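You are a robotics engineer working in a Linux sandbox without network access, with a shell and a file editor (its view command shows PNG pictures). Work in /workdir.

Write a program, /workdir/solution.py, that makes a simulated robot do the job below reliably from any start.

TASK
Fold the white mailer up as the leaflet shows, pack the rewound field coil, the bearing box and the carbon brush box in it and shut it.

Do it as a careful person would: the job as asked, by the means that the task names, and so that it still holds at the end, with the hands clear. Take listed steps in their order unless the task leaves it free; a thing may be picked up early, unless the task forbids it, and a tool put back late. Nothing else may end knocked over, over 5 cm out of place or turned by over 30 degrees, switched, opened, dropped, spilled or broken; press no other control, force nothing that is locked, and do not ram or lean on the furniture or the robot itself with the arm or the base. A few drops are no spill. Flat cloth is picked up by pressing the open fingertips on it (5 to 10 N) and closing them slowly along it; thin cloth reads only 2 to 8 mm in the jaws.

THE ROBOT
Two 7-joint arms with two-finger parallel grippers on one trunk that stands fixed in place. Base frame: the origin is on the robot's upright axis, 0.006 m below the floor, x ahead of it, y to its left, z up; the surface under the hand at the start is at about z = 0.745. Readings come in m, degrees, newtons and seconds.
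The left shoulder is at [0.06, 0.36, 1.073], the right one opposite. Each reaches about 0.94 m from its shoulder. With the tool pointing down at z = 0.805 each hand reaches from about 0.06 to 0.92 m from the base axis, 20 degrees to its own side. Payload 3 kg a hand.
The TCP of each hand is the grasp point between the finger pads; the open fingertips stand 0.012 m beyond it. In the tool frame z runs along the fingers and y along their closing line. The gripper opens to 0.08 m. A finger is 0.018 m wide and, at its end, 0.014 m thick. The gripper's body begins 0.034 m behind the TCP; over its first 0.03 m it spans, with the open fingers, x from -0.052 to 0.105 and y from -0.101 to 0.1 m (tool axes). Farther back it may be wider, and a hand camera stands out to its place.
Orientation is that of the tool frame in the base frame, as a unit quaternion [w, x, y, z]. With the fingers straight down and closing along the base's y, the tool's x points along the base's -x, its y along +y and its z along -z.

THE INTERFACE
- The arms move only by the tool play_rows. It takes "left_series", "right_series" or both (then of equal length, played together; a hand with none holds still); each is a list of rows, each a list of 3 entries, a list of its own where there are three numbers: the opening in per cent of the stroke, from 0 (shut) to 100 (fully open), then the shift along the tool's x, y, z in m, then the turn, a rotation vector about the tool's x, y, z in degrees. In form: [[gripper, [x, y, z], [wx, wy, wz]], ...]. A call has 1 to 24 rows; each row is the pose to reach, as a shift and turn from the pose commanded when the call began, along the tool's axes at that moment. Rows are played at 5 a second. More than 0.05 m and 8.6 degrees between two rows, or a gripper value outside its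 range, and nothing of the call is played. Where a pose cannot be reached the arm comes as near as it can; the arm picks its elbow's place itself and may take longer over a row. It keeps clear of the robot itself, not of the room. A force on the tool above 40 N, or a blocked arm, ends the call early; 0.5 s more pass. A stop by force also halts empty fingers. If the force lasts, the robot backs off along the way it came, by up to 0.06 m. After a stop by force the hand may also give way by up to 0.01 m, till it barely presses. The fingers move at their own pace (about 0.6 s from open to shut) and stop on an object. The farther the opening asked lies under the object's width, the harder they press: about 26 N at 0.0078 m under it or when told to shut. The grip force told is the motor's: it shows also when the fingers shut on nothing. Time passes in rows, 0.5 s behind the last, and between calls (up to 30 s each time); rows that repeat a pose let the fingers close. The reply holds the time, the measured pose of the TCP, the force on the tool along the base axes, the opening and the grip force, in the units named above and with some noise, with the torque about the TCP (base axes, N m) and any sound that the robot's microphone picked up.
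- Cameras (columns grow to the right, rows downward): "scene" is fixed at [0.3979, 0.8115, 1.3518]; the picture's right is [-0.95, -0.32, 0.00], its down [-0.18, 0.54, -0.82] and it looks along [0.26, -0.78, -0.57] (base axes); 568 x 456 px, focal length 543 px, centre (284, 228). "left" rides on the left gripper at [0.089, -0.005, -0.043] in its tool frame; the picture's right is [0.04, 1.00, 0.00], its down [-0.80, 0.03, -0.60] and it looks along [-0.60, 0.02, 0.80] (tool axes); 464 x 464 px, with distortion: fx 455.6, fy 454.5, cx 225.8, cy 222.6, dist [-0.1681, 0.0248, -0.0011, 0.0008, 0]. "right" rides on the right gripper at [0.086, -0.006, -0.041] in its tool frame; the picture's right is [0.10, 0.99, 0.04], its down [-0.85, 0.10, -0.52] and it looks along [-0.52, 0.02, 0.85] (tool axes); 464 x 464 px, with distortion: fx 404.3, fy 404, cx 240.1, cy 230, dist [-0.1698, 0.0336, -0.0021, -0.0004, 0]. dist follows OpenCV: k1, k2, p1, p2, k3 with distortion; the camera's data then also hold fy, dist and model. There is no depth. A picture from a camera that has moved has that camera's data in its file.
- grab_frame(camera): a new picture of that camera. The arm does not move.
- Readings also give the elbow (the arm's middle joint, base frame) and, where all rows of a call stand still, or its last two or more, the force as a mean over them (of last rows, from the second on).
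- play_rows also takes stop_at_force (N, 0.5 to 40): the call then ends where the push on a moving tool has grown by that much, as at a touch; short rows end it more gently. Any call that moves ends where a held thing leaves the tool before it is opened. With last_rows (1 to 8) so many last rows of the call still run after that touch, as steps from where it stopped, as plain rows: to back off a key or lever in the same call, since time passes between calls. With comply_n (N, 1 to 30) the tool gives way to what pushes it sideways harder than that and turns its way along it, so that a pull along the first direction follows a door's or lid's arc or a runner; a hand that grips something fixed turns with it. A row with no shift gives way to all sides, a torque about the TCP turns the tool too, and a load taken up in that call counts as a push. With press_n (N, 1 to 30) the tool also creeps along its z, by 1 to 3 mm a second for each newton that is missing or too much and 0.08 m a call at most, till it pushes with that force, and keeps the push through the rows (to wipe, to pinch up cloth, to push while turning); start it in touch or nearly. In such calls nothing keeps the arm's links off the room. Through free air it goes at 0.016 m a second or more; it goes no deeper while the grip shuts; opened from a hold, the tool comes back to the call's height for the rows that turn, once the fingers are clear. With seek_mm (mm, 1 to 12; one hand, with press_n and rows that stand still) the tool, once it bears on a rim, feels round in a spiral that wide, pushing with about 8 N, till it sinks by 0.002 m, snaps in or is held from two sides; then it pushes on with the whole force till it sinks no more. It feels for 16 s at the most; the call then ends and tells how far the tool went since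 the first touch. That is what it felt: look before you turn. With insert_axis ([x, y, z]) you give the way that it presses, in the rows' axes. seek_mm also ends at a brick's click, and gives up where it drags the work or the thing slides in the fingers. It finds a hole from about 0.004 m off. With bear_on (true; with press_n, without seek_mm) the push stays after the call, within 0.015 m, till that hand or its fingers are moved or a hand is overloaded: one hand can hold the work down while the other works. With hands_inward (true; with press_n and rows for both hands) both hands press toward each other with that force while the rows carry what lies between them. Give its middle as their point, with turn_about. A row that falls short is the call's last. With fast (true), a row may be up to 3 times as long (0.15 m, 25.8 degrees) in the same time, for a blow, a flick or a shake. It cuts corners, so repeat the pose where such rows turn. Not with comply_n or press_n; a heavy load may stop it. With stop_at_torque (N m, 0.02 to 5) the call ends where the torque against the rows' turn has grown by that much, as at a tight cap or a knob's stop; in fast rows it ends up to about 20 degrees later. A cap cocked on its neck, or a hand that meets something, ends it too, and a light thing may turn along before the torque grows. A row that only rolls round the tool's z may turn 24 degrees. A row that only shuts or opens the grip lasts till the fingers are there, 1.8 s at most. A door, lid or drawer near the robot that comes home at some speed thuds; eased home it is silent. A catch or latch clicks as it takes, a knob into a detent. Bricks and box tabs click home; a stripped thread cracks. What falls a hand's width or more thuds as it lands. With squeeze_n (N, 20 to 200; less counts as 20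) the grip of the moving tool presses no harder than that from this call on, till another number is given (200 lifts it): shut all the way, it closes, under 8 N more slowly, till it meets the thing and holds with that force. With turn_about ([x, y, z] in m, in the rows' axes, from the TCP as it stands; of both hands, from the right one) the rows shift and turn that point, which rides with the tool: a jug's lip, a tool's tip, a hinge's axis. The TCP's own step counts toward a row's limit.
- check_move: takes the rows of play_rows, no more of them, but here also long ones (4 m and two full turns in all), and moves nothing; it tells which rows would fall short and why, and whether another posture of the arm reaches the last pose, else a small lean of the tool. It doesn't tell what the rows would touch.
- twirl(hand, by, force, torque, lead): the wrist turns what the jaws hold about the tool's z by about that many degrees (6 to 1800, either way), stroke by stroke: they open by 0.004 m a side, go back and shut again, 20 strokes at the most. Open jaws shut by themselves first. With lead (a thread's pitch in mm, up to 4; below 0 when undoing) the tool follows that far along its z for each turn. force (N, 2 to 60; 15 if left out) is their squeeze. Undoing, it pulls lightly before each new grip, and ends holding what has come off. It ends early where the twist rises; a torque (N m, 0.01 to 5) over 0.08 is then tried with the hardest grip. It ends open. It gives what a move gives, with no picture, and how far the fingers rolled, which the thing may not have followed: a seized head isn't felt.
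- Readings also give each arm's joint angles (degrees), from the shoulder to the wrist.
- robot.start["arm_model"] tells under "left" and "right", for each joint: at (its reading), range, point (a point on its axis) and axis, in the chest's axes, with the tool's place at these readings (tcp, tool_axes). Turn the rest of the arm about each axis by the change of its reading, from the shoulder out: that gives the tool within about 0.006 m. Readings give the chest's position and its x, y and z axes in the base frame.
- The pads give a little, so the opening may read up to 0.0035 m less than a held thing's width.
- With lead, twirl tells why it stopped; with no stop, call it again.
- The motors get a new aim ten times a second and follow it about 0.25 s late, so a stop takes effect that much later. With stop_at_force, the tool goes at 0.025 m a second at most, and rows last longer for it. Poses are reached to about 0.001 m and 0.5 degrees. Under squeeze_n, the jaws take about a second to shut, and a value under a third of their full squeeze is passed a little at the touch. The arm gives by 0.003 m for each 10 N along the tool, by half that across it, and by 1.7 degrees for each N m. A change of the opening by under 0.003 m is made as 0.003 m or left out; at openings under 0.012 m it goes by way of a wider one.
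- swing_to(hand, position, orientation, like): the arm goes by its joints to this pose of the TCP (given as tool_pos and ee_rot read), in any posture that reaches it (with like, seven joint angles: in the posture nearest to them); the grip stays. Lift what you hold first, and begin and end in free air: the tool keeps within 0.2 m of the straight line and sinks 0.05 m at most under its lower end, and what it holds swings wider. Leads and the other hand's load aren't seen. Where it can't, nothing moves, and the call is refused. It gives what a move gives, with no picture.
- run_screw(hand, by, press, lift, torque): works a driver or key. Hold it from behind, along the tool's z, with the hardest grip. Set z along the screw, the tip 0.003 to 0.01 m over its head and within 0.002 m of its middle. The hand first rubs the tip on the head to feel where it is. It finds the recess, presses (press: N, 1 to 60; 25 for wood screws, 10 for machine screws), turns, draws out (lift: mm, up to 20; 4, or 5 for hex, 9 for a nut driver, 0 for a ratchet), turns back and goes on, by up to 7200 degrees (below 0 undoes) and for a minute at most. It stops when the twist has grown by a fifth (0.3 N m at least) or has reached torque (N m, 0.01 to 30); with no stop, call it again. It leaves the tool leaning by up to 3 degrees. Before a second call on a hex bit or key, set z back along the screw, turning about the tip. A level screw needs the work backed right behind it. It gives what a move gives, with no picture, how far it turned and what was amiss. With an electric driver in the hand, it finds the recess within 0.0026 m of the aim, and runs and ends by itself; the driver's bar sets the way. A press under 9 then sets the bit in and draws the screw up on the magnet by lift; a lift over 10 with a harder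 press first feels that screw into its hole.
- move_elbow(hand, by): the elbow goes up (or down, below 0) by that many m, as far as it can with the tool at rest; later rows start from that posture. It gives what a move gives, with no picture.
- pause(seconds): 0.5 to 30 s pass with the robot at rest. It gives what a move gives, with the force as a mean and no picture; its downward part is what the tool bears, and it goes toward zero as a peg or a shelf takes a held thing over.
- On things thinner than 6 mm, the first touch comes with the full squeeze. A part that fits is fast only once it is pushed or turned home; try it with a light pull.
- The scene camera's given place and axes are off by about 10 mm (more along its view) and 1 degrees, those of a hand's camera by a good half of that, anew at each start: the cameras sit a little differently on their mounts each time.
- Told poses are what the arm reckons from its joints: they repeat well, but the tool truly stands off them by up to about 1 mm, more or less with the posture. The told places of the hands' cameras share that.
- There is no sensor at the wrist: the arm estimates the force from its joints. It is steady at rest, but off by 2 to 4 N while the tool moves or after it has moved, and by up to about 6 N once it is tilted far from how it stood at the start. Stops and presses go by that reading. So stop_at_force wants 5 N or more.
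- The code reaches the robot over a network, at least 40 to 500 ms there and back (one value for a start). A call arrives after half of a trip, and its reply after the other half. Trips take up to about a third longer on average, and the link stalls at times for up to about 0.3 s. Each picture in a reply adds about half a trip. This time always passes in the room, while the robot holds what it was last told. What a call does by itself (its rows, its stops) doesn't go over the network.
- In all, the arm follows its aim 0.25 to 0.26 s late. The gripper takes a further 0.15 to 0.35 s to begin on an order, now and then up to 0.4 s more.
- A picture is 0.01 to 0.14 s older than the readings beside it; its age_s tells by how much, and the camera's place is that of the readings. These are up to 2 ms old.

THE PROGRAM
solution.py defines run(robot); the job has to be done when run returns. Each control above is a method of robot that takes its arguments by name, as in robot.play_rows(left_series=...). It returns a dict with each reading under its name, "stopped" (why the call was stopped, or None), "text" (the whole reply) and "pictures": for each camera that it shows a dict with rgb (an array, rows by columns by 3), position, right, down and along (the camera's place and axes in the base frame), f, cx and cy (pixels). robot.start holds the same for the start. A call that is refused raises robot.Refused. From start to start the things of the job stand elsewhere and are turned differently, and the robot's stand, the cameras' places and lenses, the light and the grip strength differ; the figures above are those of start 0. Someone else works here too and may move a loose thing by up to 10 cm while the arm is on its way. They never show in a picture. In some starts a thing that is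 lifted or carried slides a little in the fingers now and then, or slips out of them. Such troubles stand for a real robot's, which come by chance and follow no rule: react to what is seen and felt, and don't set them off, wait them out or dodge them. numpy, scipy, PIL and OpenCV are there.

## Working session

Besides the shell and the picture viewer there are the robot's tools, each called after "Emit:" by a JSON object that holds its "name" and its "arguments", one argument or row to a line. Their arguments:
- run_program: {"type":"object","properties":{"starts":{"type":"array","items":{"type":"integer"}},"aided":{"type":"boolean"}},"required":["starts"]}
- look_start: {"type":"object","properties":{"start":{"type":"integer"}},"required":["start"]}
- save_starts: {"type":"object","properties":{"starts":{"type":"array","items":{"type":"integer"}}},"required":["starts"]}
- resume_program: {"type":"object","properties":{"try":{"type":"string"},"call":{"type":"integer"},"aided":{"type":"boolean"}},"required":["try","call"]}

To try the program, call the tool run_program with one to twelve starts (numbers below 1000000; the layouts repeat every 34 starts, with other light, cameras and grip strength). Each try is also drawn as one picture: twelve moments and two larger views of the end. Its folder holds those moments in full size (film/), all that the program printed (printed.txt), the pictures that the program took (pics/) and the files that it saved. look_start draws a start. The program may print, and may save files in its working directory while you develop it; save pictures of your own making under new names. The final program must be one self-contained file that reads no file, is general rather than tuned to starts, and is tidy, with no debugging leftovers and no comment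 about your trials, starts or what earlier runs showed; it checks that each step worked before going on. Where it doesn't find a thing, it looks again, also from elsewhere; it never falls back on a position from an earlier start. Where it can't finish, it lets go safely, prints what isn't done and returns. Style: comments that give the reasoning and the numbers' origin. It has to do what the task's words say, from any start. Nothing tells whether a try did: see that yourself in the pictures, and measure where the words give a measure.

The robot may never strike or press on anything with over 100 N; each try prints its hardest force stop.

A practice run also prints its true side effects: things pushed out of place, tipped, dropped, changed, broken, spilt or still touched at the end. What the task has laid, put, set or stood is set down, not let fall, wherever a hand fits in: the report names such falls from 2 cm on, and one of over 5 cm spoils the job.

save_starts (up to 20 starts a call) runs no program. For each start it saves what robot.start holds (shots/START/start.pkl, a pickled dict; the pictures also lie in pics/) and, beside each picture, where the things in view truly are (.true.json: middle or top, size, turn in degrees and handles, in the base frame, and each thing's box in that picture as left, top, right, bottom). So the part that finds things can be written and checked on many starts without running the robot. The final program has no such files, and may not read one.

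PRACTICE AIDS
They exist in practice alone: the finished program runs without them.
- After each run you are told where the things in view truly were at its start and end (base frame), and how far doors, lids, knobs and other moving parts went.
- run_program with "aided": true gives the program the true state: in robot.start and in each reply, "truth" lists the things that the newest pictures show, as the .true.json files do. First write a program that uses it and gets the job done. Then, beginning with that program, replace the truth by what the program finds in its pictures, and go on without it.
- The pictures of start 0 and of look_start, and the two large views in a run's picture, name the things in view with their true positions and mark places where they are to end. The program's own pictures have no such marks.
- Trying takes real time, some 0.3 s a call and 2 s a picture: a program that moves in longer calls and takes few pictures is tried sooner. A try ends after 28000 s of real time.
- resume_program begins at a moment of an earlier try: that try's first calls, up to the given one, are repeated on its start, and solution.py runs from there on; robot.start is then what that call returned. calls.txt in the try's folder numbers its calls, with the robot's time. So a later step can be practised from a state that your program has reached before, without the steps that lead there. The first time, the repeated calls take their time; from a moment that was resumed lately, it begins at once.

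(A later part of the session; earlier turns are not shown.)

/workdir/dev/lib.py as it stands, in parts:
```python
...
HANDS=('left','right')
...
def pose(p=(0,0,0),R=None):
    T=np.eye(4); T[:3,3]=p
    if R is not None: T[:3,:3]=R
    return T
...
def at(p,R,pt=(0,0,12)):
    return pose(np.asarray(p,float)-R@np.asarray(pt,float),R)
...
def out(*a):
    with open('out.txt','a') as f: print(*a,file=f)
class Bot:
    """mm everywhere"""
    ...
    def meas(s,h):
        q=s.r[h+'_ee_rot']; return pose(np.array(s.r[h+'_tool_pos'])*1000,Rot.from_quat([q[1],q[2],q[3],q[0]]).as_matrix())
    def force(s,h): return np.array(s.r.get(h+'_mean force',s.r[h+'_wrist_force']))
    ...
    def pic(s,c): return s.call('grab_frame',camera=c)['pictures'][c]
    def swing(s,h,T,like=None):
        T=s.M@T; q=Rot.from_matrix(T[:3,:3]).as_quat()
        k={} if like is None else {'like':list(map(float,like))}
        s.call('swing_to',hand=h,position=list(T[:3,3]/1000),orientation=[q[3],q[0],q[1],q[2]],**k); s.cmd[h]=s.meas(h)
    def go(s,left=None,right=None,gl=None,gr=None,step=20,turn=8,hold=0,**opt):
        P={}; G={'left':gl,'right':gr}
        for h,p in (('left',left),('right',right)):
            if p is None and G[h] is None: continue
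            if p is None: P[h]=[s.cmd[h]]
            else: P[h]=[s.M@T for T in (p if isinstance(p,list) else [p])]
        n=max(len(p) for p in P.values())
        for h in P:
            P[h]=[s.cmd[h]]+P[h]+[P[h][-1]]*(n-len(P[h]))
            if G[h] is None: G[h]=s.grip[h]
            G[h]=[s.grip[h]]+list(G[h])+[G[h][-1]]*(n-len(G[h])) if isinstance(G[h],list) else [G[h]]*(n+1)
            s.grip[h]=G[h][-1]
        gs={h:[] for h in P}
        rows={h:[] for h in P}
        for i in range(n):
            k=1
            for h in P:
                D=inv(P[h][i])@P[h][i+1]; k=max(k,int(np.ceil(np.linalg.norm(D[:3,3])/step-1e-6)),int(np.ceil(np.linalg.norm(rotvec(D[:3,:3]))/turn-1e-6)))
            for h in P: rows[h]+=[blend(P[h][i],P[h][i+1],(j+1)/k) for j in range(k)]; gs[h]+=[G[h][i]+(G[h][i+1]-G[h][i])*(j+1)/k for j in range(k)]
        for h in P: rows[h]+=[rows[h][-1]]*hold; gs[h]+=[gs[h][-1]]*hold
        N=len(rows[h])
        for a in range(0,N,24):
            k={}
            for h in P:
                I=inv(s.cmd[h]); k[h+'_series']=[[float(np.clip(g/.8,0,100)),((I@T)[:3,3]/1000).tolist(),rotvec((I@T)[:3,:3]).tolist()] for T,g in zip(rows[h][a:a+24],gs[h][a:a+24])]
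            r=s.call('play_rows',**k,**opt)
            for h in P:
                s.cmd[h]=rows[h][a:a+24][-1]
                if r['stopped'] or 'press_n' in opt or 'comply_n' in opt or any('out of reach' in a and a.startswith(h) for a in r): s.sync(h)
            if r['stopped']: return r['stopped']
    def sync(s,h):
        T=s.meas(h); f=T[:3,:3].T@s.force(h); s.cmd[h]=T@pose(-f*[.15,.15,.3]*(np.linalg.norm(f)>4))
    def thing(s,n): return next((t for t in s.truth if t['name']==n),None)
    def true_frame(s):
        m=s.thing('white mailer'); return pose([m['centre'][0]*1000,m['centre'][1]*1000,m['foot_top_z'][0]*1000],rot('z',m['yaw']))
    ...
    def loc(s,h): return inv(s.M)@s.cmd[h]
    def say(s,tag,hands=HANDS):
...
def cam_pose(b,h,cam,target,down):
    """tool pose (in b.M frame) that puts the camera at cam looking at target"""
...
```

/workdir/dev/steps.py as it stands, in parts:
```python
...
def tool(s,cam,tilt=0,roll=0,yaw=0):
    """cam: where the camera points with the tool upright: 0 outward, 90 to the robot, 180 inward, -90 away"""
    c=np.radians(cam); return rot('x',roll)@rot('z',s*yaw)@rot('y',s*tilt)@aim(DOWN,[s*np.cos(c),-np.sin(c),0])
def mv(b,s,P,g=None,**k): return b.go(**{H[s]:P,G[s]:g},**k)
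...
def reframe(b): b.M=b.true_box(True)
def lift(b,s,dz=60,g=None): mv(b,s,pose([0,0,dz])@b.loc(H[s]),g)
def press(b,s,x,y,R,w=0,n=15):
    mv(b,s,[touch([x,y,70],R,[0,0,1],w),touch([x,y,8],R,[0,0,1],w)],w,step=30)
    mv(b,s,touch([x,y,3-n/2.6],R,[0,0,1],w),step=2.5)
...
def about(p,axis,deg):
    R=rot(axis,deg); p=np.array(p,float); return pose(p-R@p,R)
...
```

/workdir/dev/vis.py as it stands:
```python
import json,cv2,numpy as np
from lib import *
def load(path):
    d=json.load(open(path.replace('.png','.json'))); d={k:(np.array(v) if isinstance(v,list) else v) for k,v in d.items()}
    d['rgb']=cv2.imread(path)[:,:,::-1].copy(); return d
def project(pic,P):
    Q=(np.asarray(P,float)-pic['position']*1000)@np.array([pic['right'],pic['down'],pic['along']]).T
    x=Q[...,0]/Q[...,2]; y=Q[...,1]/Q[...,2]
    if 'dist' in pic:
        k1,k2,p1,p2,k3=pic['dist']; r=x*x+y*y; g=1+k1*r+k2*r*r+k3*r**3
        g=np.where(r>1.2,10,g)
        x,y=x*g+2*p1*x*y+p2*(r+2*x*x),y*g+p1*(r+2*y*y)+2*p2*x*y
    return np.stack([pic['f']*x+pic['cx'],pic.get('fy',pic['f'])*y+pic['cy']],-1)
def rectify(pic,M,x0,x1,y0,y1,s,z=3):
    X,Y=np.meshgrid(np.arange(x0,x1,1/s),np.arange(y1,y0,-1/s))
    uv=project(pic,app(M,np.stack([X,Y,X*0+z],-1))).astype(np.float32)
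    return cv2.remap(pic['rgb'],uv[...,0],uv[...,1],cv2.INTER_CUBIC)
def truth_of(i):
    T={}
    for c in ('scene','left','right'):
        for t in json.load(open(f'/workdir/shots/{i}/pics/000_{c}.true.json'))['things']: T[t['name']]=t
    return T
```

```bash
cd /workdir; for r in 011 012 013 014; do echo == $r; cut -c1-200 runs/${r}_*/out.txt; done; cat runs/013*/printed.txt | head; ls runs/013*
```

```text
== 011
3 down t=7.8 L[1.2,60.1,8.3 e1.2,0.0,3.3 F-2.4,-1.6,5.9 g0.0/19] box 1,1,2 y-86 t0 
4 drag t=9.5 L[0.4,1.9,8.6 e0.4,1.8,3.6 F0.6,3.9,7.2 g0.0/19] box 4,-51,2 y-82 t0 
9 under t=18.3 L[-9.8,10.2,6.5 e0.3,0.1,8.5 F-5.7,-7.4,20.1 g0.0/18] R[29.9,-125.0,-21.3 e-0.1,-0.6,0.1 F-1.2,0.6,2.0 g0.0/20] box 0,0,2 y-82 t0 
10 a-10 t=19.6 R[30.0,-118.4,-13.8 e0.0,-1.6,-0.2 F-0.4,-3.4,0.8 g0.0/20] box 0,1,2 y-82 t0 F=3
11 a-5 t=20.8 R[30.0,-118.6,-9.0 e0.0,-1.1,0.2 F-0.7,-1.2,0.0 g0.0/20] box 0,1,2 y-82 t0 F=8
12 a0 t=21.9 R[29.8,-118.8,-5.2 e-0.2,-0.9,-0.3 F-0.3,-1.4,-0.4 g0.0/20] box 0,1,2 y-82 t0 F=10
13 a5 t=23.1 R[30.4,-118.6,-1.1 e0.4,-0.8,-0.6 F-0.5,-1.5,-1.5 g0.0/21] box 1,1,2 y-82 t0 F=13
14 a10 t=24.2 R[30.1,-117.6,2.7 e0.1,-0.3,-1.1 F0.7,-2.3,-2.2 g0.0/20] box 1,1,2 y-82 t0 F=16
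15 a20 t=25.6 R[30.5,-115.9,11.8 e0.5,-0.5,-0.4 F0.5,-2.5,-2.3 g0.0/20] box 1,1,2 y-82 t0 F=24
16 a30 t=27.0 R[30.1,-112.5,20.1 e0.2,-0.6,-0.0 F0.5,-2.4,-3.2 g0.0/20] box 1,1,2 y-82 t0 F=32
17 a-15 t=28.9 R[30.2,-116.1,-18.0 e0.3,-0.4,-0.2 F-0.2,1.1,2.4 g0.0/20] box 1,2,2 y-82 t0 F=9
18 a20 t=30.7 R[30.6,-115.7,11.8 e0.6,-0.3,-0.4 F-0.4,-1.9,-0.6 g0.0/20] box 1,2,2 y-82 t0 F=24
19 a40 t=32.2 R[30.0,-107.5,26.7 e0.0,-0.4,-0.6 F0.4,-1.7,-2.7 g0.0/21] box 1,2,2 y-82 t0 F=39
20 a60 t=33.8 R[29.9,-95.1,38.4 e-0.1,-0.9,-0.0 F0.5,-4.5,-1.1 g0.0/21] box 1,2,2 y-82 t0 F=58
21 a30 t=35.5 R[30.4,-112.2,20.1 e0.4,-0.3,-0.0 F-0.6,-0.8,0.0 g0.0/20] box 1,2,2 y-82 t0 F=32
22 a0 t=37.3 R[30.4,-118.3,-5.1 e0.5,-0.4,-0.2 F0.8,0.4,0.2 g0.0/21] box 1,2,2 y-82 t0 F=26
23 a30 t=39.1 R[29.8,-112.1,20.0 e-0.2,-0.2,-0.1 F1.3,0.7,0.3 g0.0/21] box 1,2,2 y-82 t0 F=32
24 a60 t=40.8 R[30.3,-95.6,38.3 e0.3,-1.4,-0.1 F1.1,-2.0,0.1 g0.0/21] box 1,2,2 y-82 t0 F=57
25 a75 t=42.2 R[29.9,-84.1,43.4 e-0.1,-1.8,-0.0 F1.4,-3.9,0.8 g0.0/20] box 1,2,2 y-82 t0 F=71
26 a90 t=43.5 R[30.1,-71.0,46.1 e0.1,-1.6,1.0 F0.8,-3.6,1.7 g0.0/20] box 1,2,2 y-82 t0 F=86
27 a80 t=44.9 R[30.1,-78.8,44.7 e0.2,-0.7,0.3 F1.8,-2.5,1.5 g0.0/21] box 1,2,2 y-82 t0 F=78
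28 a70 t=46.3 R[29.9,-87.3,42.0 e-0.0,-0.9,-0.1 F1.2,-1.8,0.5 g0.0/20] box 1,2,2 y-82 t0 F=67
29 a60 t=47.6 R[30.6,-94.9,38.8 e0.6,-0.7,0.4 F1.9,-1.0,1.0 g0.0/20] box 1,2,2 y-82 t0 F=58
30 a40 t=49.2 R[30.6,-107.2,27.7 e0.6,-0.1,0.4 F0.4,0.4,2.7 g0.0/20] box 1,2,2 y-82 t0 F=42
31 a20 t=50.7 R[30.0,-115.5,12.4 e0.0,-0.1,0.2 F-0.2,0.4,2.2 g0.0/21] box 1,2,2 y-82 t0 F=42
32 a60 t=52.7 R[30.3,-94.6,38.4 e0.3,-0.5,-0.0 F1.0,-0.9,1.6 g0.0/21] box 1,2,2 y-82 t0 F=58
33 a90 t=54.5 R[29.8,-70.3,45.7 e-0.2,-1.0,0.6 F0.7,-3.1,1.3 g0.0/20] box 1,2,2 y-82 t0 F=87
34 a105 t=55.8 R[30.0,-57.1,44.1 e0.1,-0.8,0.7 F0.4,-2.9,2.2 g0.0/20] box 1,2,2 y-82 t0 F=102
35 a120 t=57.2 R[30.4,-45.2,39.8 e0.4,-1.0,1.4 F0.1,-3.1,3.3 g0.0/20] box 1,2,2 y-82 t0 F=117
36 a90 t=58.9 R[30.0,-70.6,45.4 e-0.0,-1.2,0.3 F1.7,-1.3,1.5 g0.0/20] box 1,2,2 y-82 t0 F=87
37 a70 t=60.5 R[30.0,-86.9,42.7 e0.0,-0.5,0.6 F-0.3,-0.3,1.9 g0.0/20] box 1,2,2 y-82 t0 F=68
38 a50 t=62.0 R[30.4,-101.0,34.0 e0.5,0.1,0.6 F-1.2,1.3,1.3 g0.0/20] box 1,2,2 y-82 t0 F=59
39 a30 t=63.6 R[30.1,-112.4,20.2 e0.2,-0.5,0.1 F0.7,0.1,1.6 g0.0/21] box 1,2,2 y-82 t0 F=59
40 wait t=74.2 box 1,2,2 y-82 t0 F=59
41 wait t=84.7 box 1,2,2 y-82 t0 F=59
42 wait t=95.2 box 1,2,2 y-82 t0 F=59
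== 012
   ! 40 {'stopped': 'stopped in row 5 (left hand): the force on the tool passed its limit at 40 N (the readings are from after the stop); the commanded pose is now the measured one', 'stops so far': '
   ! 41 {'stops so far': '1, the hardest at 40 N'}
41 a135 t=68.9 R[50.7,-19.4,43.5 e0.7,0.4,0.4 F2.1,-2.2,2.8 g0.0/20] box 4,21,2 y-72 t0 F=118
   ! 42 {'stops so far': '1, the hardest at 40 N'}
42 a50 t=72.3 R[49.8,-102.0,33.9 e-0.2,0.1,0.2 F-0.1,-0.1,2.6 g0.0/20] box 4,21,2 y-71 t0 F=63
   ! 43 {'stops so far': '1, the hardest at 40 N'}
43 a150 t=75.6 R[50.2,-10.6,34.8 e0.2,0.9,1.8 F0.6,-0.9,5.5 g0.0/20] box 6,33,2 y-65 t0 F=117
   ! 44 {'stops so far': '1, the hardest at 40 N'}
44 a50 t=79.0 R[49.7,-101.8,33.4 e-0.3,0.4,-0.3 F-0.6,0.6,1.0 g0.0/21] box 5,32,2 y-65 t0 F=64
   ! 45 {'stops so far': '1, the hardest at 40 N'}
45 a165 t=82.3 R[49.2,-6.5,22.8 e-0.8,-0.3,1.7 F0.9,-1.6,7.5 g0.0/20] box 7,40,2 y-60 t0 F=120
   ! 46 {'stops so far': '1, the hardest at 40 N'}
46 a50 t=85.7 R[50.0,-102.0,33.7 e0.0,0.1,-0.0 F-0.2,0.9,2.7 g0.0/20] box 7,42,2 y-59 t0 F=66
   ! 47 {'stops so far': '1, the hardest at 40 N'}
47 a175 t=89.1 R[49.8,-4.3,14.9 e-0.2,0.1,2.4 F1.9,-2.5,8.8 g0.0/20] box 7,50,2 y-54 t0 F=113
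   ! 48 {'stops so far': '1, the hardest at 40 N'}
48 a50 t=92.4 R[50.6,-101.4,33.7 e0.6,0.7,-0.0 F0.3,-1.1,1.8 g0.0/20] box 7,50,2 y-54 t0 F=66
   ! 49 {'stops so far': '1, the hardest at 40 N'}
49 a183 t=95.8 R[50.8,-4.1,6.0 e0.9,0.0,0.4 F2.0,-0.6,5.5 g0.0/21] box 7,54,2 y-52 t0 F=116
   ! 50 {'stops so far': '1, the hardest at 40 N'}
50 a50 t=99.2 R[50.5,-102.0,34.2 e0.5,0.2,0.5 F0.1,0.3,1.4 g0.0/20] box 7,54,2 y-52 t0 F=66
   ! 51 {'stopped': 'stopped in row 13 (right hand): the force on the tool passed its limit at 50 N (the readings are from after the stop); the commanded pose is now the measured one', 'stops so far':
51 a183 t=102.2 R[44.8,-4.7,28.9 e0.0,0.0,0.0 F2.7,-0.6,1.4 g9.7/0] box -1,66,2 y-48 t0 F=85
   ! 52 {'stops so far': '2, the hardest at 50 N'}
52 a50 t=105.5 R[50.5,-101.8,33.7 e0.5,0.3,-0.0 F0.3,0.7,2.6 g0.0/0] box -2,67,2 y-47 t0 F=66
   ! 53 {'stops so far': '2, the hardest at 50 N'}
53 wait t=136.1 box -2,67,2 y-47 t0 F=66
   ! 54 {'stops so far': '2, the hardest at 50 N'}
54 wait t=166.6 box -2,67,2 y-47 t0 F=66
== 013
41 hold t=66.3 L[-17.3,44.0,6.5 e-2.3,-1.0,8.5 F-6.8,-10.2,31.2 g0.0/18] R[29.9,-112.7,20.3 e0.1,-0.2,0.1 F0.6,0.3,1.4 g0.0/20] box -1,2,2 y-82 t0 F=59
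42 a135 t=69.9 R[30.8,-20.8,43.7 e0.8,-1.0,0.6 F1.7,-2.6,2.9 g0.0/20] box -1,2,2 y-82 t0 F=135 lfe=-1 rfe=-1
43 a50 t=73.2 R[30.4,-102.1,34.3 e0.4,0.0,0.6 F0.7,-0.1,1.1 g0.0/21] box -1,2,2 y-82 t0 F=69 lfe=-1 rfe=-1
   ! 44 {'stopped': 'stopped in row 11 (left hand): the force on the tool passed its limit at 40 N (the readings are from after the stop); the commanded pose is now the measured one'}
44 a150 t=75.8 R[30.0,-35.3,41.4 e0.0,0.0,0.0 F-1.4,0.5,2.6 g0.0/21] box -0,4,2 y-82 t0 F=126 lfe=-1 rfe=-1
45 a50 t=79.2 R[31.0,-102.8,33.9 e1.0,-0.6,0.2 F-0.5,0.0,1.8 g0.0/20] box 1,8,2 y-79 t0 F=71 lfe=-1 rfe=-1
46 a165 t=82.5 R[31.3,-9.3,26.7 e1.4,-3.0,5.6 F4.4,-11.7,20.7 g0.0/20] box 3,14,2 y-77 t0 F=148 lfe=-29 rfe=-29
47 a50 t=85.9 R[31.3,-102.7,33.9 e1.3,-0.5,0.2 F-0.4,0.2,2.3 g0.0/20] box 3,13,2 y-77 t0 F=78 lfe=-11 rfe=-11
   ! 48 {'stopped': 'stopped in row 14 (right hand): the force on the tool passed its limit at 43 N (the readings are from after the stop); the commanded pose is now the measured one'}
48 a175 t=89.1 R[34.1,-7.4,28.1 e1.0,-5.6,10.1 F6.7,-15.2,35.9 g8.6/0] box 1,16,2 y-76 t0 F=146 lfe=-27 rfe=-27
49 a50 t=92.5 R[27.9,-107.3,41.3 e-2.0,-5.2,7.6 F0.4,-1.5,1.9 g0.0/0] box 2,17,2 y-76 t0 F=81 lfe=-14 rfe=-14
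50 wait t=123.0 box 2,17,2 y-76 t0 F=81 lfe=-14 rfe=-14
51 wait t=153.6 box 2,17,2 y-76 t0 F=81 lfe=-14 rfe=-14
== 014
3 down padrel -64.1 -0.2 F0.0 t=6.1 R[40.2,-85.9,2.5 e0.2,1.1,7.7 F2.6,-4.1,16.9 g79.6/0] box 0,1,2 y-86 t0 
4 close padrel -60.7 -0.2 F0.0 t=7.8 R[39.9,-86.2,2.5 e-0.1,0.7,7.7 F3.0,-4.4,18.0 g72.0/3] box 0,2,2 y-86 t0 
5 a0 padrel -60.7 -0.1 F0.7 t=8.6 R[39.9,-86.2,2.8 e-0.1,0.6,6.8 F3.5,-4.7,15.1 g72.0/3] box -1,2,2 y-86 t0 
6 a-1 padrel -60.7 -0.4 F1.8 t=9.4 R[39.8,-86.3,3.2 e-0.2,0.4,6.4 F2.7,-5.0,15.0 g71.6/3] box -1,2,2 y-86 t0 F=2
7 a-2 padrel -60.5 0.0 F2.9 t=10.1 R[39.7,-86.1,4.1 e-0.3,0.6,6.5 F3.1,-5.1,15.5 g71.6/4] box -1,2,2 y-86 t0 F=3
8 a-3 padrel -60.6 0.0 F3.9 t=10.9 R[39.8,-86.1,4.6 e-0.2,0.5,6.2 F2.3,-5.7,14.7 g71.6/3] box -1,2,2 y-86 t0 F=4
9 a-4 padrel -60.6 0.3 F5.1 t=11.7 R[39.5,-86.0,5.4 e-0.5,0.6,6.2 F2.5,-5.6,13.4 g71.6/3] box -1,3,2 y-86 t0 F=5
10 a-4 padrel -60.6 0.3 F5.1 t=12.4 R[39.5,-86.0,5.4 e-0.5,0.6,6.2 F2.5,-5.5,13.3 g71.6/3] box -1,3,2 y-86 t0 F=5
11 a-4 padrel -60.6 0.3 F5.1 t=13.2 R[39.5,-86.0,5.4 e-0.5,0.6,6.2 F2.4,-5.6,13.3 g71.6/3] box -1,3,2 y-86 t0 F=5
12 a-5 padrel -60.4 0.2 F6.2 t=13.9 R[39.5,-85.8,6.0 e-0.4,0.7,5.9 F1.7,-5.1,13.4 g71.6/3] box -1,3,2 y-86 t0 F=6
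13 a-6 padrel -60.4 0.3 F7.2 t=14.7 R[39.6,-85.7,6.5 e-0.3,0.7,5.7 F2.5,-6.0,14.0 g71.6/2] box -1,3,2 y-86 t0 F=7
14 a-7 padrel -60.4 0.4 F8.2 t=15.4 R[39.5,-85.6,7.2 e-0.5,0.7,5.5 F3.7,-5.6,14.7 g71.6/2] box -1,3,2 y-86 t0 F=8
15 a-8 padrel -60.4 0.5 F9.1 t=16.2 R[39.4,-85.4,7.7 e-0.6,0.7,5.2 F2.6,-4.4,14.3 g71.6/2] box -1,3,2 y-86 t0 F=9
16 a-9 padrel -60.4 1.0 F10.6 t=16.9 R[39.4,-85.2,8.8 e-0.6,0.9,5.5 F2.2,-5.5,14.4 g71.6/2] box -1,3,2 y-86 t0 F=11
17 a-10 padrel -57.4 12.9 F0.0 t=17.7 R[39.5,-84.4,9.2 e-0.6,1.6,5.1 F2.3,-2.2,14.0 g69.8/0] box -1,3,2 y-86 t0 
18 up padrel -61.4 78.3 F0.0 t=19.2 R[39.9,-87.6,79.7 e-0.1,-0.6,-0.3 F-0.2,-1.5,1.1 g70.6/0] box -1,2,2 y-86 t0 
21 down padrel -64.7 -0.5 F0.0 t=23.6 R[39.9,-86.7,2.1 e-0.1,0.3,7.3 F4.7,-3.0,19.9 g79.2/0] box 0,1,2 y-86 t0 
22 close padrel -61.8 -0.5 F0.0 t=24.7 R[39.6,-86.4,2.1 e-0.5,0.5,7.3 F4.5,-3.0,19.9 g73.8/7] box 0,1,2 y-86 t0 
   ! 23 {'stopped': 'stopped in row 2 (right hand): the force on the tool passed its limit at 48 N (the readings are from after the stop); the commanded pose is now the measured one'}
23 fast padrel -60.8 1.1 F1.0 t=25.6 R[39.2,-86.2,3.7 e0.0,0.0,0.0 F1.3,-0.8,1.3 g72.0/1] box -1,6,2 y-86 t0 F=1
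24 up padrel -55.1 77.6 F1.0 t=26.9 R[40.7,-86.8,80.0 e0.7,0.2,0.0 F0.7,-1.0,0.8 g56.9/0] box -1,6,2 y-86 t0 F=1
calls.txt
film
film.png
log.pkl
out.txt
printed.txt
solution.py
```

```bash
cd /workdir; python3 - <<'E'
import re
s=open('dev/lib.py').read()
s=s.replace("""            for h in P:
                s.cmd[h]=rows[h][a:a+24][-1]
                if r['stopped'] or 'press_n' in opt or 'comply_n' in opt or any('out of reach' in a and a.startswith(h) for a in r): s.sync(h)
""","""            for h in P: s.cmd[h]=rows[h][a:a+24][-1]
            for h in HANDS:
                if r['stopped'] or any('out of reach' in a and a.startswith(h) for a in r): s.sync(h)
""")
s=s.replace("""        T=s.meas(h); f=T[:3,:3].T@s.force(h); s.cmd[h]=T@pose(-f*[.15,.15,.3]*(np.linalg.norm(f)>4))
""","""        s.cmd[h]=s.meas(h)
""")
open('dev/lib.py','w').write(s)
E
cat > solution.py <<'E'
import sys; sys.path.insert(0,'/workdir/dev')
from steps import *
def run(robot):
    b=Bot(robot); b.M=b.true_frame(); b.M[2,3]+=.4; reframe(b)
    mv(b,-1,at([-300,0,250],tool(-1,90,20)))
    for cam,tilt,w in ((90,0,0),(90,25,0),(90,45,0),(90,45,80),(90,60,80),(180,45,0),(180,60,0),(180,70,0),(180,80,0),(0,25,0),(0,50,0)):
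        R=tool(1,cam,tilt)
        if cam==0 and tilt==25: mv(b,1,at([0,0,120],tool(1,90,40)))
        mv(b,1,at([0,0,90],R),w)
        mv(b,1,at([0,0,0],R),stop_at_force=6,step=5); b.say(f'{cam} {tilt} {w}',['right']); out(np.round(b.r['right_joint angles']))
        if cam==90 and tilt==0: out(b.r['text'][:1500])
        lift(b,1,60); b.say('up',['right'])
E
```

```text
(no output)
```

Emit:
{"name": "run_program", "arguments": {
  "starts": [3],
  "aided": true
}}

```text
start 3: the program ran to its end; ended at 76 s after 35 calls; force stops 1, the hardest at 40 N; side effects: none; picture: runs/016_start3/film.png
truly, at the start (base frame, m): white mailer middle [0.573, 0.029, 0.738], turned -86.0 degrees; rewound field coil middle [0.665, 0.396, 0.746], turned -65.0 degrees; white mailer inside top [0.577, 0.029, 0.739], turned -86.0 degrees; bearing box middle [0.654, -0.335, 0.745], turned 16.0 degrees; carbon brush box middle [0.542, -0.275, 0.745], turned -79.0 degrees; white mailer left inner wall middle [0.56, 0.228, 0.738], turned to 0.0 degrees (shut 90.0, open 0.0); white mailer left wall top middle [0.562, 0.193, 0.738], turned to 0.0 degrees (shut 90.0, open 0.0); white mailer left outer wall middle [0.565, 0.159, 0.738], turned to 0.0 degrees (shut 90.0, open 0.0); white mailer left front ear middle [0.474, 0.145, 0.738], turned to -0.0 degrees (shut 90.0, open 0.0); white mailer left back ear middle [0.657, 0.157, 0.738], turned to 0.0 degrees (shut 90.0, open 0.0); white mailer right inner wall middle [0.587, -0.17, 0.738], turned to 0.0 degrees (shut 90.0, open 0.0); white mailer right wall top middle [0.585, -0.136, 0.738], turned to 0.0 degrees (shut 90.0, open 0.0); white mailer right outer wall middle [0.582, -0.101, 0.738],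 turned to 0.0 degrees (shut 90.0, open 0.0); white mailer right front ear middle [0.49, -0.099, 0.738], turned to -0.0 degrees (shut 90.0, open 0.0); white mailer right back ear middle [0.673, -0.087, 0.738], turned to 0.0 degrees (shut 90.0, open 0.0); white mailer left lid wing middle [0.751, 0.152, 0.738], turned to 0.0 degrees (shut 90.0, open 0.0)
truly, at the end (base frame, m): white mailer middle [0.574, 0.029, 0.738], turned -86.0 degrees; rewound field coil middle [0.665, 0.396, 0.746], turned -65.0 degrees; white mailer inside top [0.578, 0.029, 0.739], turned -86.0 degrees; carbon brush box middle [0.542, -0.275, 0.745], turned -79.0 degrees; white mailer back wall middle [0.667, 0.035, 0.738], turned to -0.0 degrees (shut 90.0, open 0.0); white mailer front wall middle [0.481, 0.022, 0.738], turned to 0.0 degrees (shut 90.0, open 0.0); white mailer right outer wall middle [0.582, -0.101, 0.738], turned to -0.0 degrees (shut 90.0, open 0.0); white mailer left outer wall middle [0.565, 0.158, 0.738], turned to 0.0 degrees (shut 90.0, open 0.0); white mailer right front ear middle [0.49, -0.1, 0.738], turned to 0.0 degrees (shut 90.0, open 0.0); white mailer right wall top middle [0.585, -0.136, 0.738], turned to 0.0 degrees (shut 90.0, open 0.0); white mailer left back ear middle [0.657, 0.157, 0.738], turned to 0.0 degrees (shut 90.0, open 0.0); white mailer left front ear middle [0.474, 0.144, 0.738], turned to 0.0 degrees (shut 90.0, open 0.0); white mailer left wall top middle [0.562, 0.193, 0.738], turned to 0.0 degrees (shut 90.0, open 0.0); white mailer lid middle [0.758, 0.041, 0.738], turned to 0.0 degrees (shut 90.0, open 0.0); white mailer right inner wall middle [0.587, -0.17, 0.738], turned to 0.0 degrees (shut 90.0, open 0.0); white mailer left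 inner wall middle [0.56, 0.227, 0.738], turned to 0.0 degrees (shut 90.0, open 0.0)
truly, parts that move: white mailer left inner wall turns from 90 (shut) to 0 (open) degrees: 0 at the start, 0 to 0 on the way, 0 at the end; white mailer left wall top turns from 90 (shut) to 0 (open) degrees: 0 at the start, 0 to 0 on the way, 0 at the end; white mailer left outer wall turns from 90 (shut) to 0 (open) degrees: 0 at the start, 0 to 0 on the way, 0 at the end; white mailer left front ear turns from 90 (shut) to 0 (open) degrees: -0 at the start, -0 to -0 on the way, 0 at the end; white mailer left back ear turns from 90 (shut) to 0 (open) degrees: 0 at the start, 0 to 0 on the way, 0 at the end; white mailer right inner wall turns from 90 (shut) to 0 (open) degrees: 0 at the start, 0 to 0 on the way, 0 at the end; white mailer right wall top turns from 90 (shut) to 0 (open) degrees: 0 at the start, 0 to 0 on the way, 0 at the end; white mailer right outer wall turns from 90 (shut) to 0 (open) degrees: 0 at the start, 0 to 0 on the way, -0 at the end
```

```bash
cd /workdir; ./last | cut -c1-220
```

```text
/workdir/runs/016_start3/
   ! 3 {'stopped': "stopped in row 18 (right hand): the force on the tool changed by as much as was asked; the commanded pose now lies on the row's line, as far along as the tool got"}
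3 90 0 0 R[0,0,4 e0.0 F-1,-1,1 g0.0/21] box 0,1,0/0,0,0 
[ 28.  45.   9. 103. -12.  33.  40.]
time_s: 9.9
left_tool_pos: [0.5523, 0.3323, 0.9976]
left_ee_rot: [0.006, -0.036, 0.984, -0.173]
left_wrist_force: [1.0, -0.5, 0.8]
left_ft_torque: [0.12, -0.07, 0.09]
left_gripper_width: 0.0799
left_gripper_force: 0.2
left_joint angles: [2.1, -3.6, -4.2, 135.3, 25.9, 50.6, -15.0]
left_elbow: [0.122, 0.3641, 1.394]
right_tool_pos: [0.5732, 0.0287, 0.7517]
right_ee_rot: [-0.003, -0.035, 0.999, 0.001]
right_wrist_force: [-0.9, 0.9, 1.1]
right_ft_torque: [0.03, -0.17, 0.01]
right_gripper_width: 0.0
right_gripper_force: 20.8
right_joint angles: [28.2, 45.3, 9.1, 102.6, -11.5, 33.2, 40.3]
right_elbow: [0.3019, -0.2151, 1.2369]
right joints allow a turn about the tool's z of: [120.0, -280.0]
chest position: [-0.0, -0.0001, 1.073]
chest axes: [[1.0, 0.0, 0.0], [0.0, 1.0, 0.0], [0.0, 0.0, 1.0]]
stopped in row 18 (right hand): the force on the tool changed by as much as was asked; the commanded pose now lies on the row's line, as far along as the tool got
4 up R[0,-1,64 e0.9 F1,-1,1 g0.0/20] box 0,1,0/0,0,0 
   ! 6 {'stopped': "stopped in row 18 (right hand): the force on the tool changed by as much as was asked; the commanded pose now lies on the row's line, as far along as the tool got"}
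6 90 25 0 R[0,0,9 e0.0 F-1,0,2 g0.0/20] box 0,1,0/0,0,0 
[  6.  48.  29. 112.   8.  15.  13.]
7 up R[1,-1,69 e1.1 F-1,0,0 g0.0/20] box 0,1,0/0,0,0 
   ! 9 {'stopped': 'stopped in row 13 (right hand): the force on the tool passed its limit at 40 N (the readings are from after the stop); the commanded pose is now the measured one'}
9 90 45 0 R[-1,-1,37 e0.0 F0,0,0 g1.1/0] box 0,1,0/0,0,0 
[-17.  59.  50. 116.  17.  11.  -9.]
10 up R[-1,-1,96 e0.6 F0,-1,0 g0.0/0] box 0,1,0/0,0,0 
   ! 12 {'stopped': "stopped in row 12 (right hand): the force on the tool changed by as much as was asked; the commanded pose now lies on the row's line, as far along as the tool got"}
12 90 45 80 R[1,0,41 e0.0 F0,0,4 g79.6/0] box 0,1,0/0,0,0 
[-18.  58.  51. 116.  17.  11.  -8.]
13 up R[2,0,101 e0.8 F-1,-1,0 g79.9/0] box 0,1,0/0,0,0 
   ! 15 {'stopped': "stopped in row 7 (right hand): the force on the tool changed by as much as was asked; the commanded pose now lies on the row's line, as far along as the tool got"}
15 90 60 80 R[0,1,63 e0.0 F-1,-2,1 g79.9/0] box 0,1,0/0,0,0 
[-30.  71.  61. 117.  19.  13. -20.]
16 up R[0,-1,123 e1.3 F0,-1,0 g79.9/0] box 0,1,0/0,0,0 
   ! 18 {'stopped': "stopped in row 18 (right hand): the force on the tool changed by as much as was asked; the commanded pose now lies on the row's line, as far along as the tool got"}
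18 180 45 0 R[1,0,10 e0.0 F1,0,2 g0.0/20] box 0,1,0/0,0,0 
[ -6.  54.  41. 111.  48.  16.  57.]
19 up R[0,0,70 e0.8 F0,1,1 g0.0/21] box 0,1,0/0,0,0 
   ! 21 {'stopped': "stopped in row 16 (right hand): the force on the tool changed by as much as was asked; the commanded pose now lies on the row's line, as far along as the tool got"}
21 180 60 0 R[-1,0,20 e0.0 F1,0,2 g0.0/20] box 0,1,0/0,0,0 
[-17.  62.  49. 110.  56.  22.  42.]
22 up R[0,1,79 e0.9 F0,-1,0 g0.0/21] box 0,1,0/0,0,0 
   ! 24 {'stopped': "stopped in row 13 (right hand): the force on the tool changed by as much as was asked; the commanded pose now lies on the row's line, as far along as the tool got"}
24 180 70 0 R[-1,0,32 e0.0 F0,0,1 g0.0/20] box 0,1,0/0,0,0 
[-22.  66.  52. 109.  59.  28.  35.]
25 up R[0,0,93 e1.0 F0,0,-1 g0.0/21] box 0,1,0/0,0,0 
   ! 27 {'stopped': "stopped in row 11 (right hand): the force on the tool changed by as much as was asked; the commanded pose now lies on the row's line, as far along as the tool got"}
27 180 80 0 R[1,0,45 e0.0 F-1,-1,0 g0.0/20] box 0,1,0/0,0,0 
[-26.  71.  53. 108.  60.  36.  29.]
28 up R[2,0,105 e0.8 F0,0,0 g0.0/20] box 0,1,0/0,0,0 
   ! 31 {'stopped': "stopped in row 18 (right hand): the force on the tool changed by as much as was asked; the commanded pose now lies on the row's line, as far along as the tool got"}
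31 0 25 0 R[-1,0,7 e0.0 F0,-1,1 g0.0/21] box 0,1,0/0,0,0 
[ -5.  54.  38. 111. -19.  16. -58.]
32 up R[0,0,68 e0.7 F0,0,1 g0.0/21] box 0,1,0/0,0,0 
   ! 34 {'stopped': "stopped in row 12 (right hand): the force on the tool changed by as much as was asked; the commanded pose now lies on the row's line, as far along as the tool got"}
34 0 50 0 R[0,1,37 e0.0 F0,0,1 g0.0/21] box 0,1,0/0,0,0 
[-28.  72.  57. 116. -16.  11. -79.]
35 up R[1,0,97 e0.4 F0,1,0 g0.0/20] box 0,1,0/0,0,0 
```

```bash
cd /workdir; cat > solution.py <<'E'
import sys; sys.path.insert(0,'/workdir/dev')
from steps import *
def run(robot):
    b=Bot(robot); b.M=b.true_frame(); b.M[2,3]+=.4; reframe(b)
    mv(b,-1,[at([-300,0,250],tool(-1,90,45)),at([-250,0,200],tool(-1,180,60))])
    mv(b,-1,cam_pose(b,'left',np.array([-220,0,200.]),[100,0,190],[0,0,-1]) if False else at([-200,0,150],tool(-1,180,110)))
    for cam in (90,180,0):
        mv(b,1,[at([100,0,90],tool(1,90)),at([100,0,90],tool(1,cam))],40); b.pic('left'); b.say('p')
E
```

```text
(no output)
```

Emit:
{"name": "run_program", "arguments": {
  "starts": [3],
  "aided": true
}}

```text
start 3: the program ran to its end; ended at 19 s after 8 calls; force stops 0; side effects: none; picture: runs/017_start3/film.png
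truly, at the start (base frame, m): white mailer middle [0.573, 0.029, 0.738], turned -86.0 degrees; rewound field coil middle [0.665, 0.396, 0.746], turned -65.0 degrees; white mailer inside top [0.577, 0.029, 0.739], turned -86.0 degrees; bearing box middle [0.654, -0.335, 0.745], turned 16.0 degrees; carbon brush box middle [0.542, -0.275, 0.745], turned -79.0 degrees; white mailer left inner wall middle [0.56, 0.228, 0.738], turned to 0.0 degrees (shut 90.0, open 0.0); white mailer left wall top middle [0.562, 0.193, 0.738], turned to 0.0 degrees (shut 90.0, open 0.0); white mailer left outer wall middle [0.565, 0.159, 0.738], turned to 0.0 degrees (shut 90.0, open 0.0); white mailer left front ear middle [0.474, 0.145, 0.738], turned to -0.0 degrees (shut 90.0, open 0.0); white mailer left back ear middle [0.657, 0.157, 0.738], turned to 0.0 degrees (shut 90.0, open 0.0); white mailer right inner wall middle [0.587, -0.17, 0.738], turned to 0.0 degrees (shut 90.0, open 0.0); white mailer right wall top middle [0.585, -0.136, 0.738], turned to 0.0 degrees (shut 90.0, open 0.0); white mailer right outer wall middle [0.582, -0.101, 0.738], turned to 0.0 degrees (shut 90.0, open 0.0); white mailer right front ear middle [0.49, -0.099, 0.738], turned to -0.0 degrees (shut 90.0, open 0.0); white mailer right back ear middle [0.673, -0.087, 0.738], turned to 0.0 degrees (shut 90.0, open 0.0); white mailer left lid wing middle [0.751, 0.152, 0.738], turned to 0.0 degrees (shut 90.0, open 0.0)
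truly, at the end (base frame, m): white mailer middle [0.573, 0.029, 0.738], turned -86.0 degrees; white mailer inside top [0.577, 0.029, 0.739], turned -86.0 degrees; bearing box middle [0.654, -0.335, 0.745], turned 16.0 degrees; carbon brush box middle [0.542, -0.275, 0.745], turned -79.0 degrees; white mailer right outer wall middle [0.582, -0.101, 0.738], turned to 0.0 degrees (shut 90.0, open 0.0); white mailer right wall top middle [0.585, -0.136, 0.738], turned to 0.0 degrees (shut 90.0, open 0.0); white mailer right front ear middle [0.49, -0.099, 0.738], turned to -0.0 degrees (shut 90.0, open 0.0); white mailer right back ear middle [0.673, -0.087, 0.738], turned to 0.0 degrees (shut 90.0, open 0.0); white mailer right inner wall middle [0.587, -0.17, 0.738], turned to 0.0 degrees (shut 90.0, open 0.0); white mailer left inner wall middle [0.56, 0.228, 0.738], turned to 0.0 degrees (shut 90.0, open 0.0); white mailer left wall top middle [0.562, 0.193, 0.738], turned to 0.0 degrees (shut 90.0, open 0.0); white mailer left outer wall middle [0.565, 0.159, 0.738], turned to 0.0 degrees (shut 90.0, open 0.0); white mailer front wall middle [0.481, 0.023, 0.738], turned to 0.0 degrees (shut 90.0, open 0.0); white mailer back wall middle [0.666, 0.035, 0.738], turned to -0.0 degrees (shut 90.0, open 0.0); white mailer left front ear middle [0.474, 0.145, 0.738], turned to -0.0 degrees (shut 90.0, open 0.0); white mailer left back ear middle [0.657, 0.157, 0.738], turned to 0.0 degrees (shut 90.0, open 0.0)
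truly, parts that move: white mailer left inner wall turns from 90 (shut) to 0 (open) degrees: 0 at the start, 0 to 0 on the way, 0 at the end; white mailer left wall top turns from 90 (shut) to 0 (open) degrees: 0 at the start, 0 to 0 on the way, 0 at the end; white mailer left outer wall turns from 90 (shut) to 0 (open) degrees: 0 at the start, 0 to 0 on the way, 0 at the end; white mailer left front ear turns from 90 (shut) to 0 (open) degrees: -0 at the start, -0 to -0 on the way, -0 at the end; white mailer left back ear turns from 90 (shut) to 0 (open) degrees: 0 at the start, 0 to 0 on the way, 0 at the end; white mailer right inner wall turns from 90 (shut) to 0 (open) degrees: 0 at the start, 0 to 0 on the way, 0 at the end; white mailer right wall top turns from 90 (shut) to 0 (open) degrees: 0 at the start, 0 to 0 on the way, 0 at the end; white mailer right outer wall turns from 90 (shut) to 0 (open) degrees: 0 at the start, 0 to 0 on the way, 0 at the end
```

```bash
cd /workdir; ./last | cut -c1-220; ./show s1.3
```

```text
/workdir/runs/017_start3/
4 p L[-200,0,150 e0.4 F0,-1,2 g79.9/0] R[100,0,90 e0.4 F0,-2,1 g40.0/0] box 0,0,0/0,0,0 
6 p L[-200,0,150 e0.4 F0,0,2 g79.9/0] R[100,0,91 e0.6 F0,-1,2 g40.0/0] box 0,0,0/0,0,0 
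8 p L[-200,0,150 e0.3 F0,0,2 g79.9/0] R[101,0,90 e0.7 F0,0,1 g40.0/0] box 0,0,0/0,0,0 
/workdir/runs/017_start3/ 3
```

View /workdir/tmp/a.png

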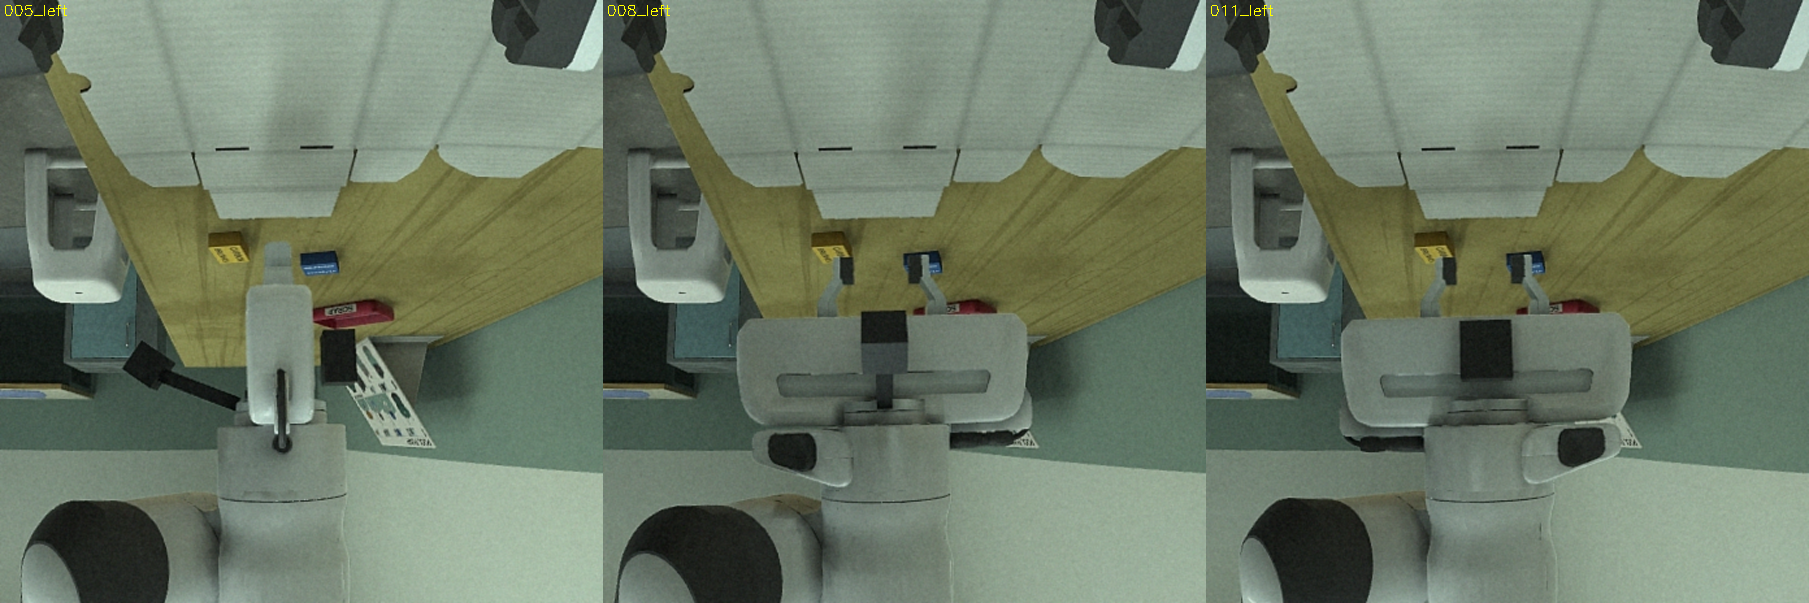

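```bash
cd /workdir/dev; python3 - <<'E'
from vis import *
import glob
L=pickle.load(open('../runs/017_start3/log.pkl','rb'))
ims=[]
for l,f,ax in zip(L[:2],('005','008'),(0,1)):
    pic=load(f'../runs/017_start3/pics/{f}_left.png'); T=l['cmd']['right']
    R=np.array([[1,0,0],[0,0,-1],[0,1,0]]).T if ax==0 else np.array([[0,1,0],[0,0,-1],[-1,0,0]]).T
    im=rectify(pic,T@pose([0,0,0],R),-130,130,-30,230,3,0)[:,:,::-1].copy()
    for v in range(-120,130,20):
        cv2.line(im,(3*(v+130),0),(3*(v+130),780),(0,255,255) if v==0 else (255,120,0),1); cv2.putText(im,str(v),(3*(v+130),775),0,.4,(0,0,255))
    for v in range(-20,230,20):
        cv2.line(im,(0,3*(230-v)),(780,3*(230-v)),(0,255,255) if v==0 else (255,120,0),1); cv2.putText(im,str(-v),(0,3*(230-v)),0,.4,(0,0,255))
    ims.append(im)
cv2.imwrite('../tmp/a.png',np.hstack(ims))
E
```

```text
(no output)
```

View /workdir/tmp/a.png

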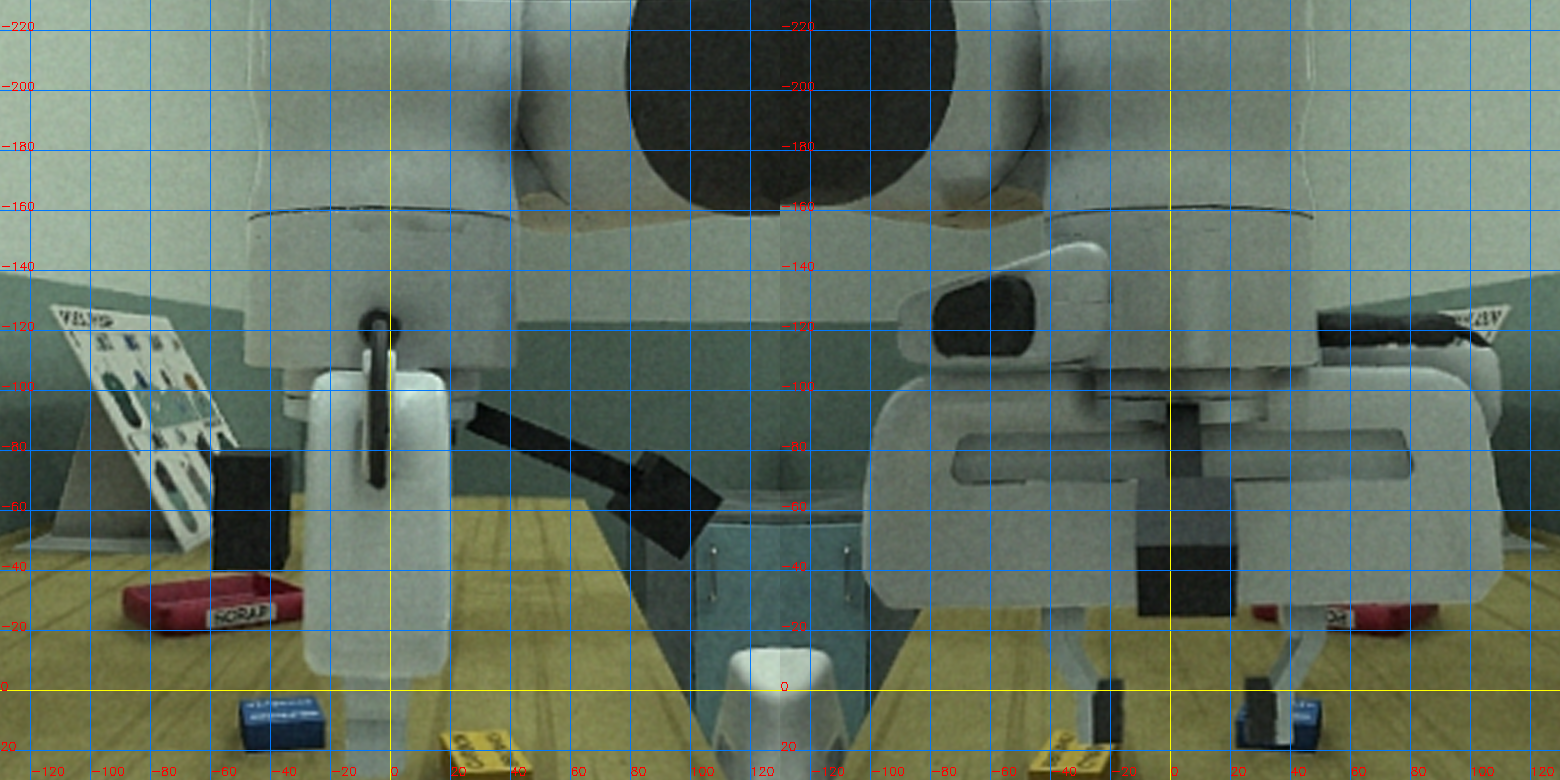

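```bash
cd /workdir
cat > solution.py <<'E'
import sys; sys.path.insert(0,'/workdir/dev')
from steps import *
def run(robot):
    b=Bot(robot); b.M=b.true_frame(); b.M[2,3]+=.4; reframe(b)
    mv(b,1,at([300,0,250],tool(1,90,20)))
    for w,n,roll in ((80,8,0),(80,18,0),(0,12,0),(80,12,20),(80,12,-20)):
        reframe(b); R=tool(-1,90,roll=roll)
        press(b,-1,0,60,R,w,n); mv(b,-1,b.loc('left'),hold=2); b.say(f'press {w} {n} {roll}',['left'])
        for D in (pose([0,-30,0]),pose([0,30,0]),pose([30,0,0]),about([30,60,0],'z',20),pose([-30,0,0])@about([30,60,0],'z',-20)):
            mv(b,-1,D@b.loc('left'),step=6,turn=4); b.say('drag',['left'])
        lift(b,-1)
E
```

```text
(no output)
```

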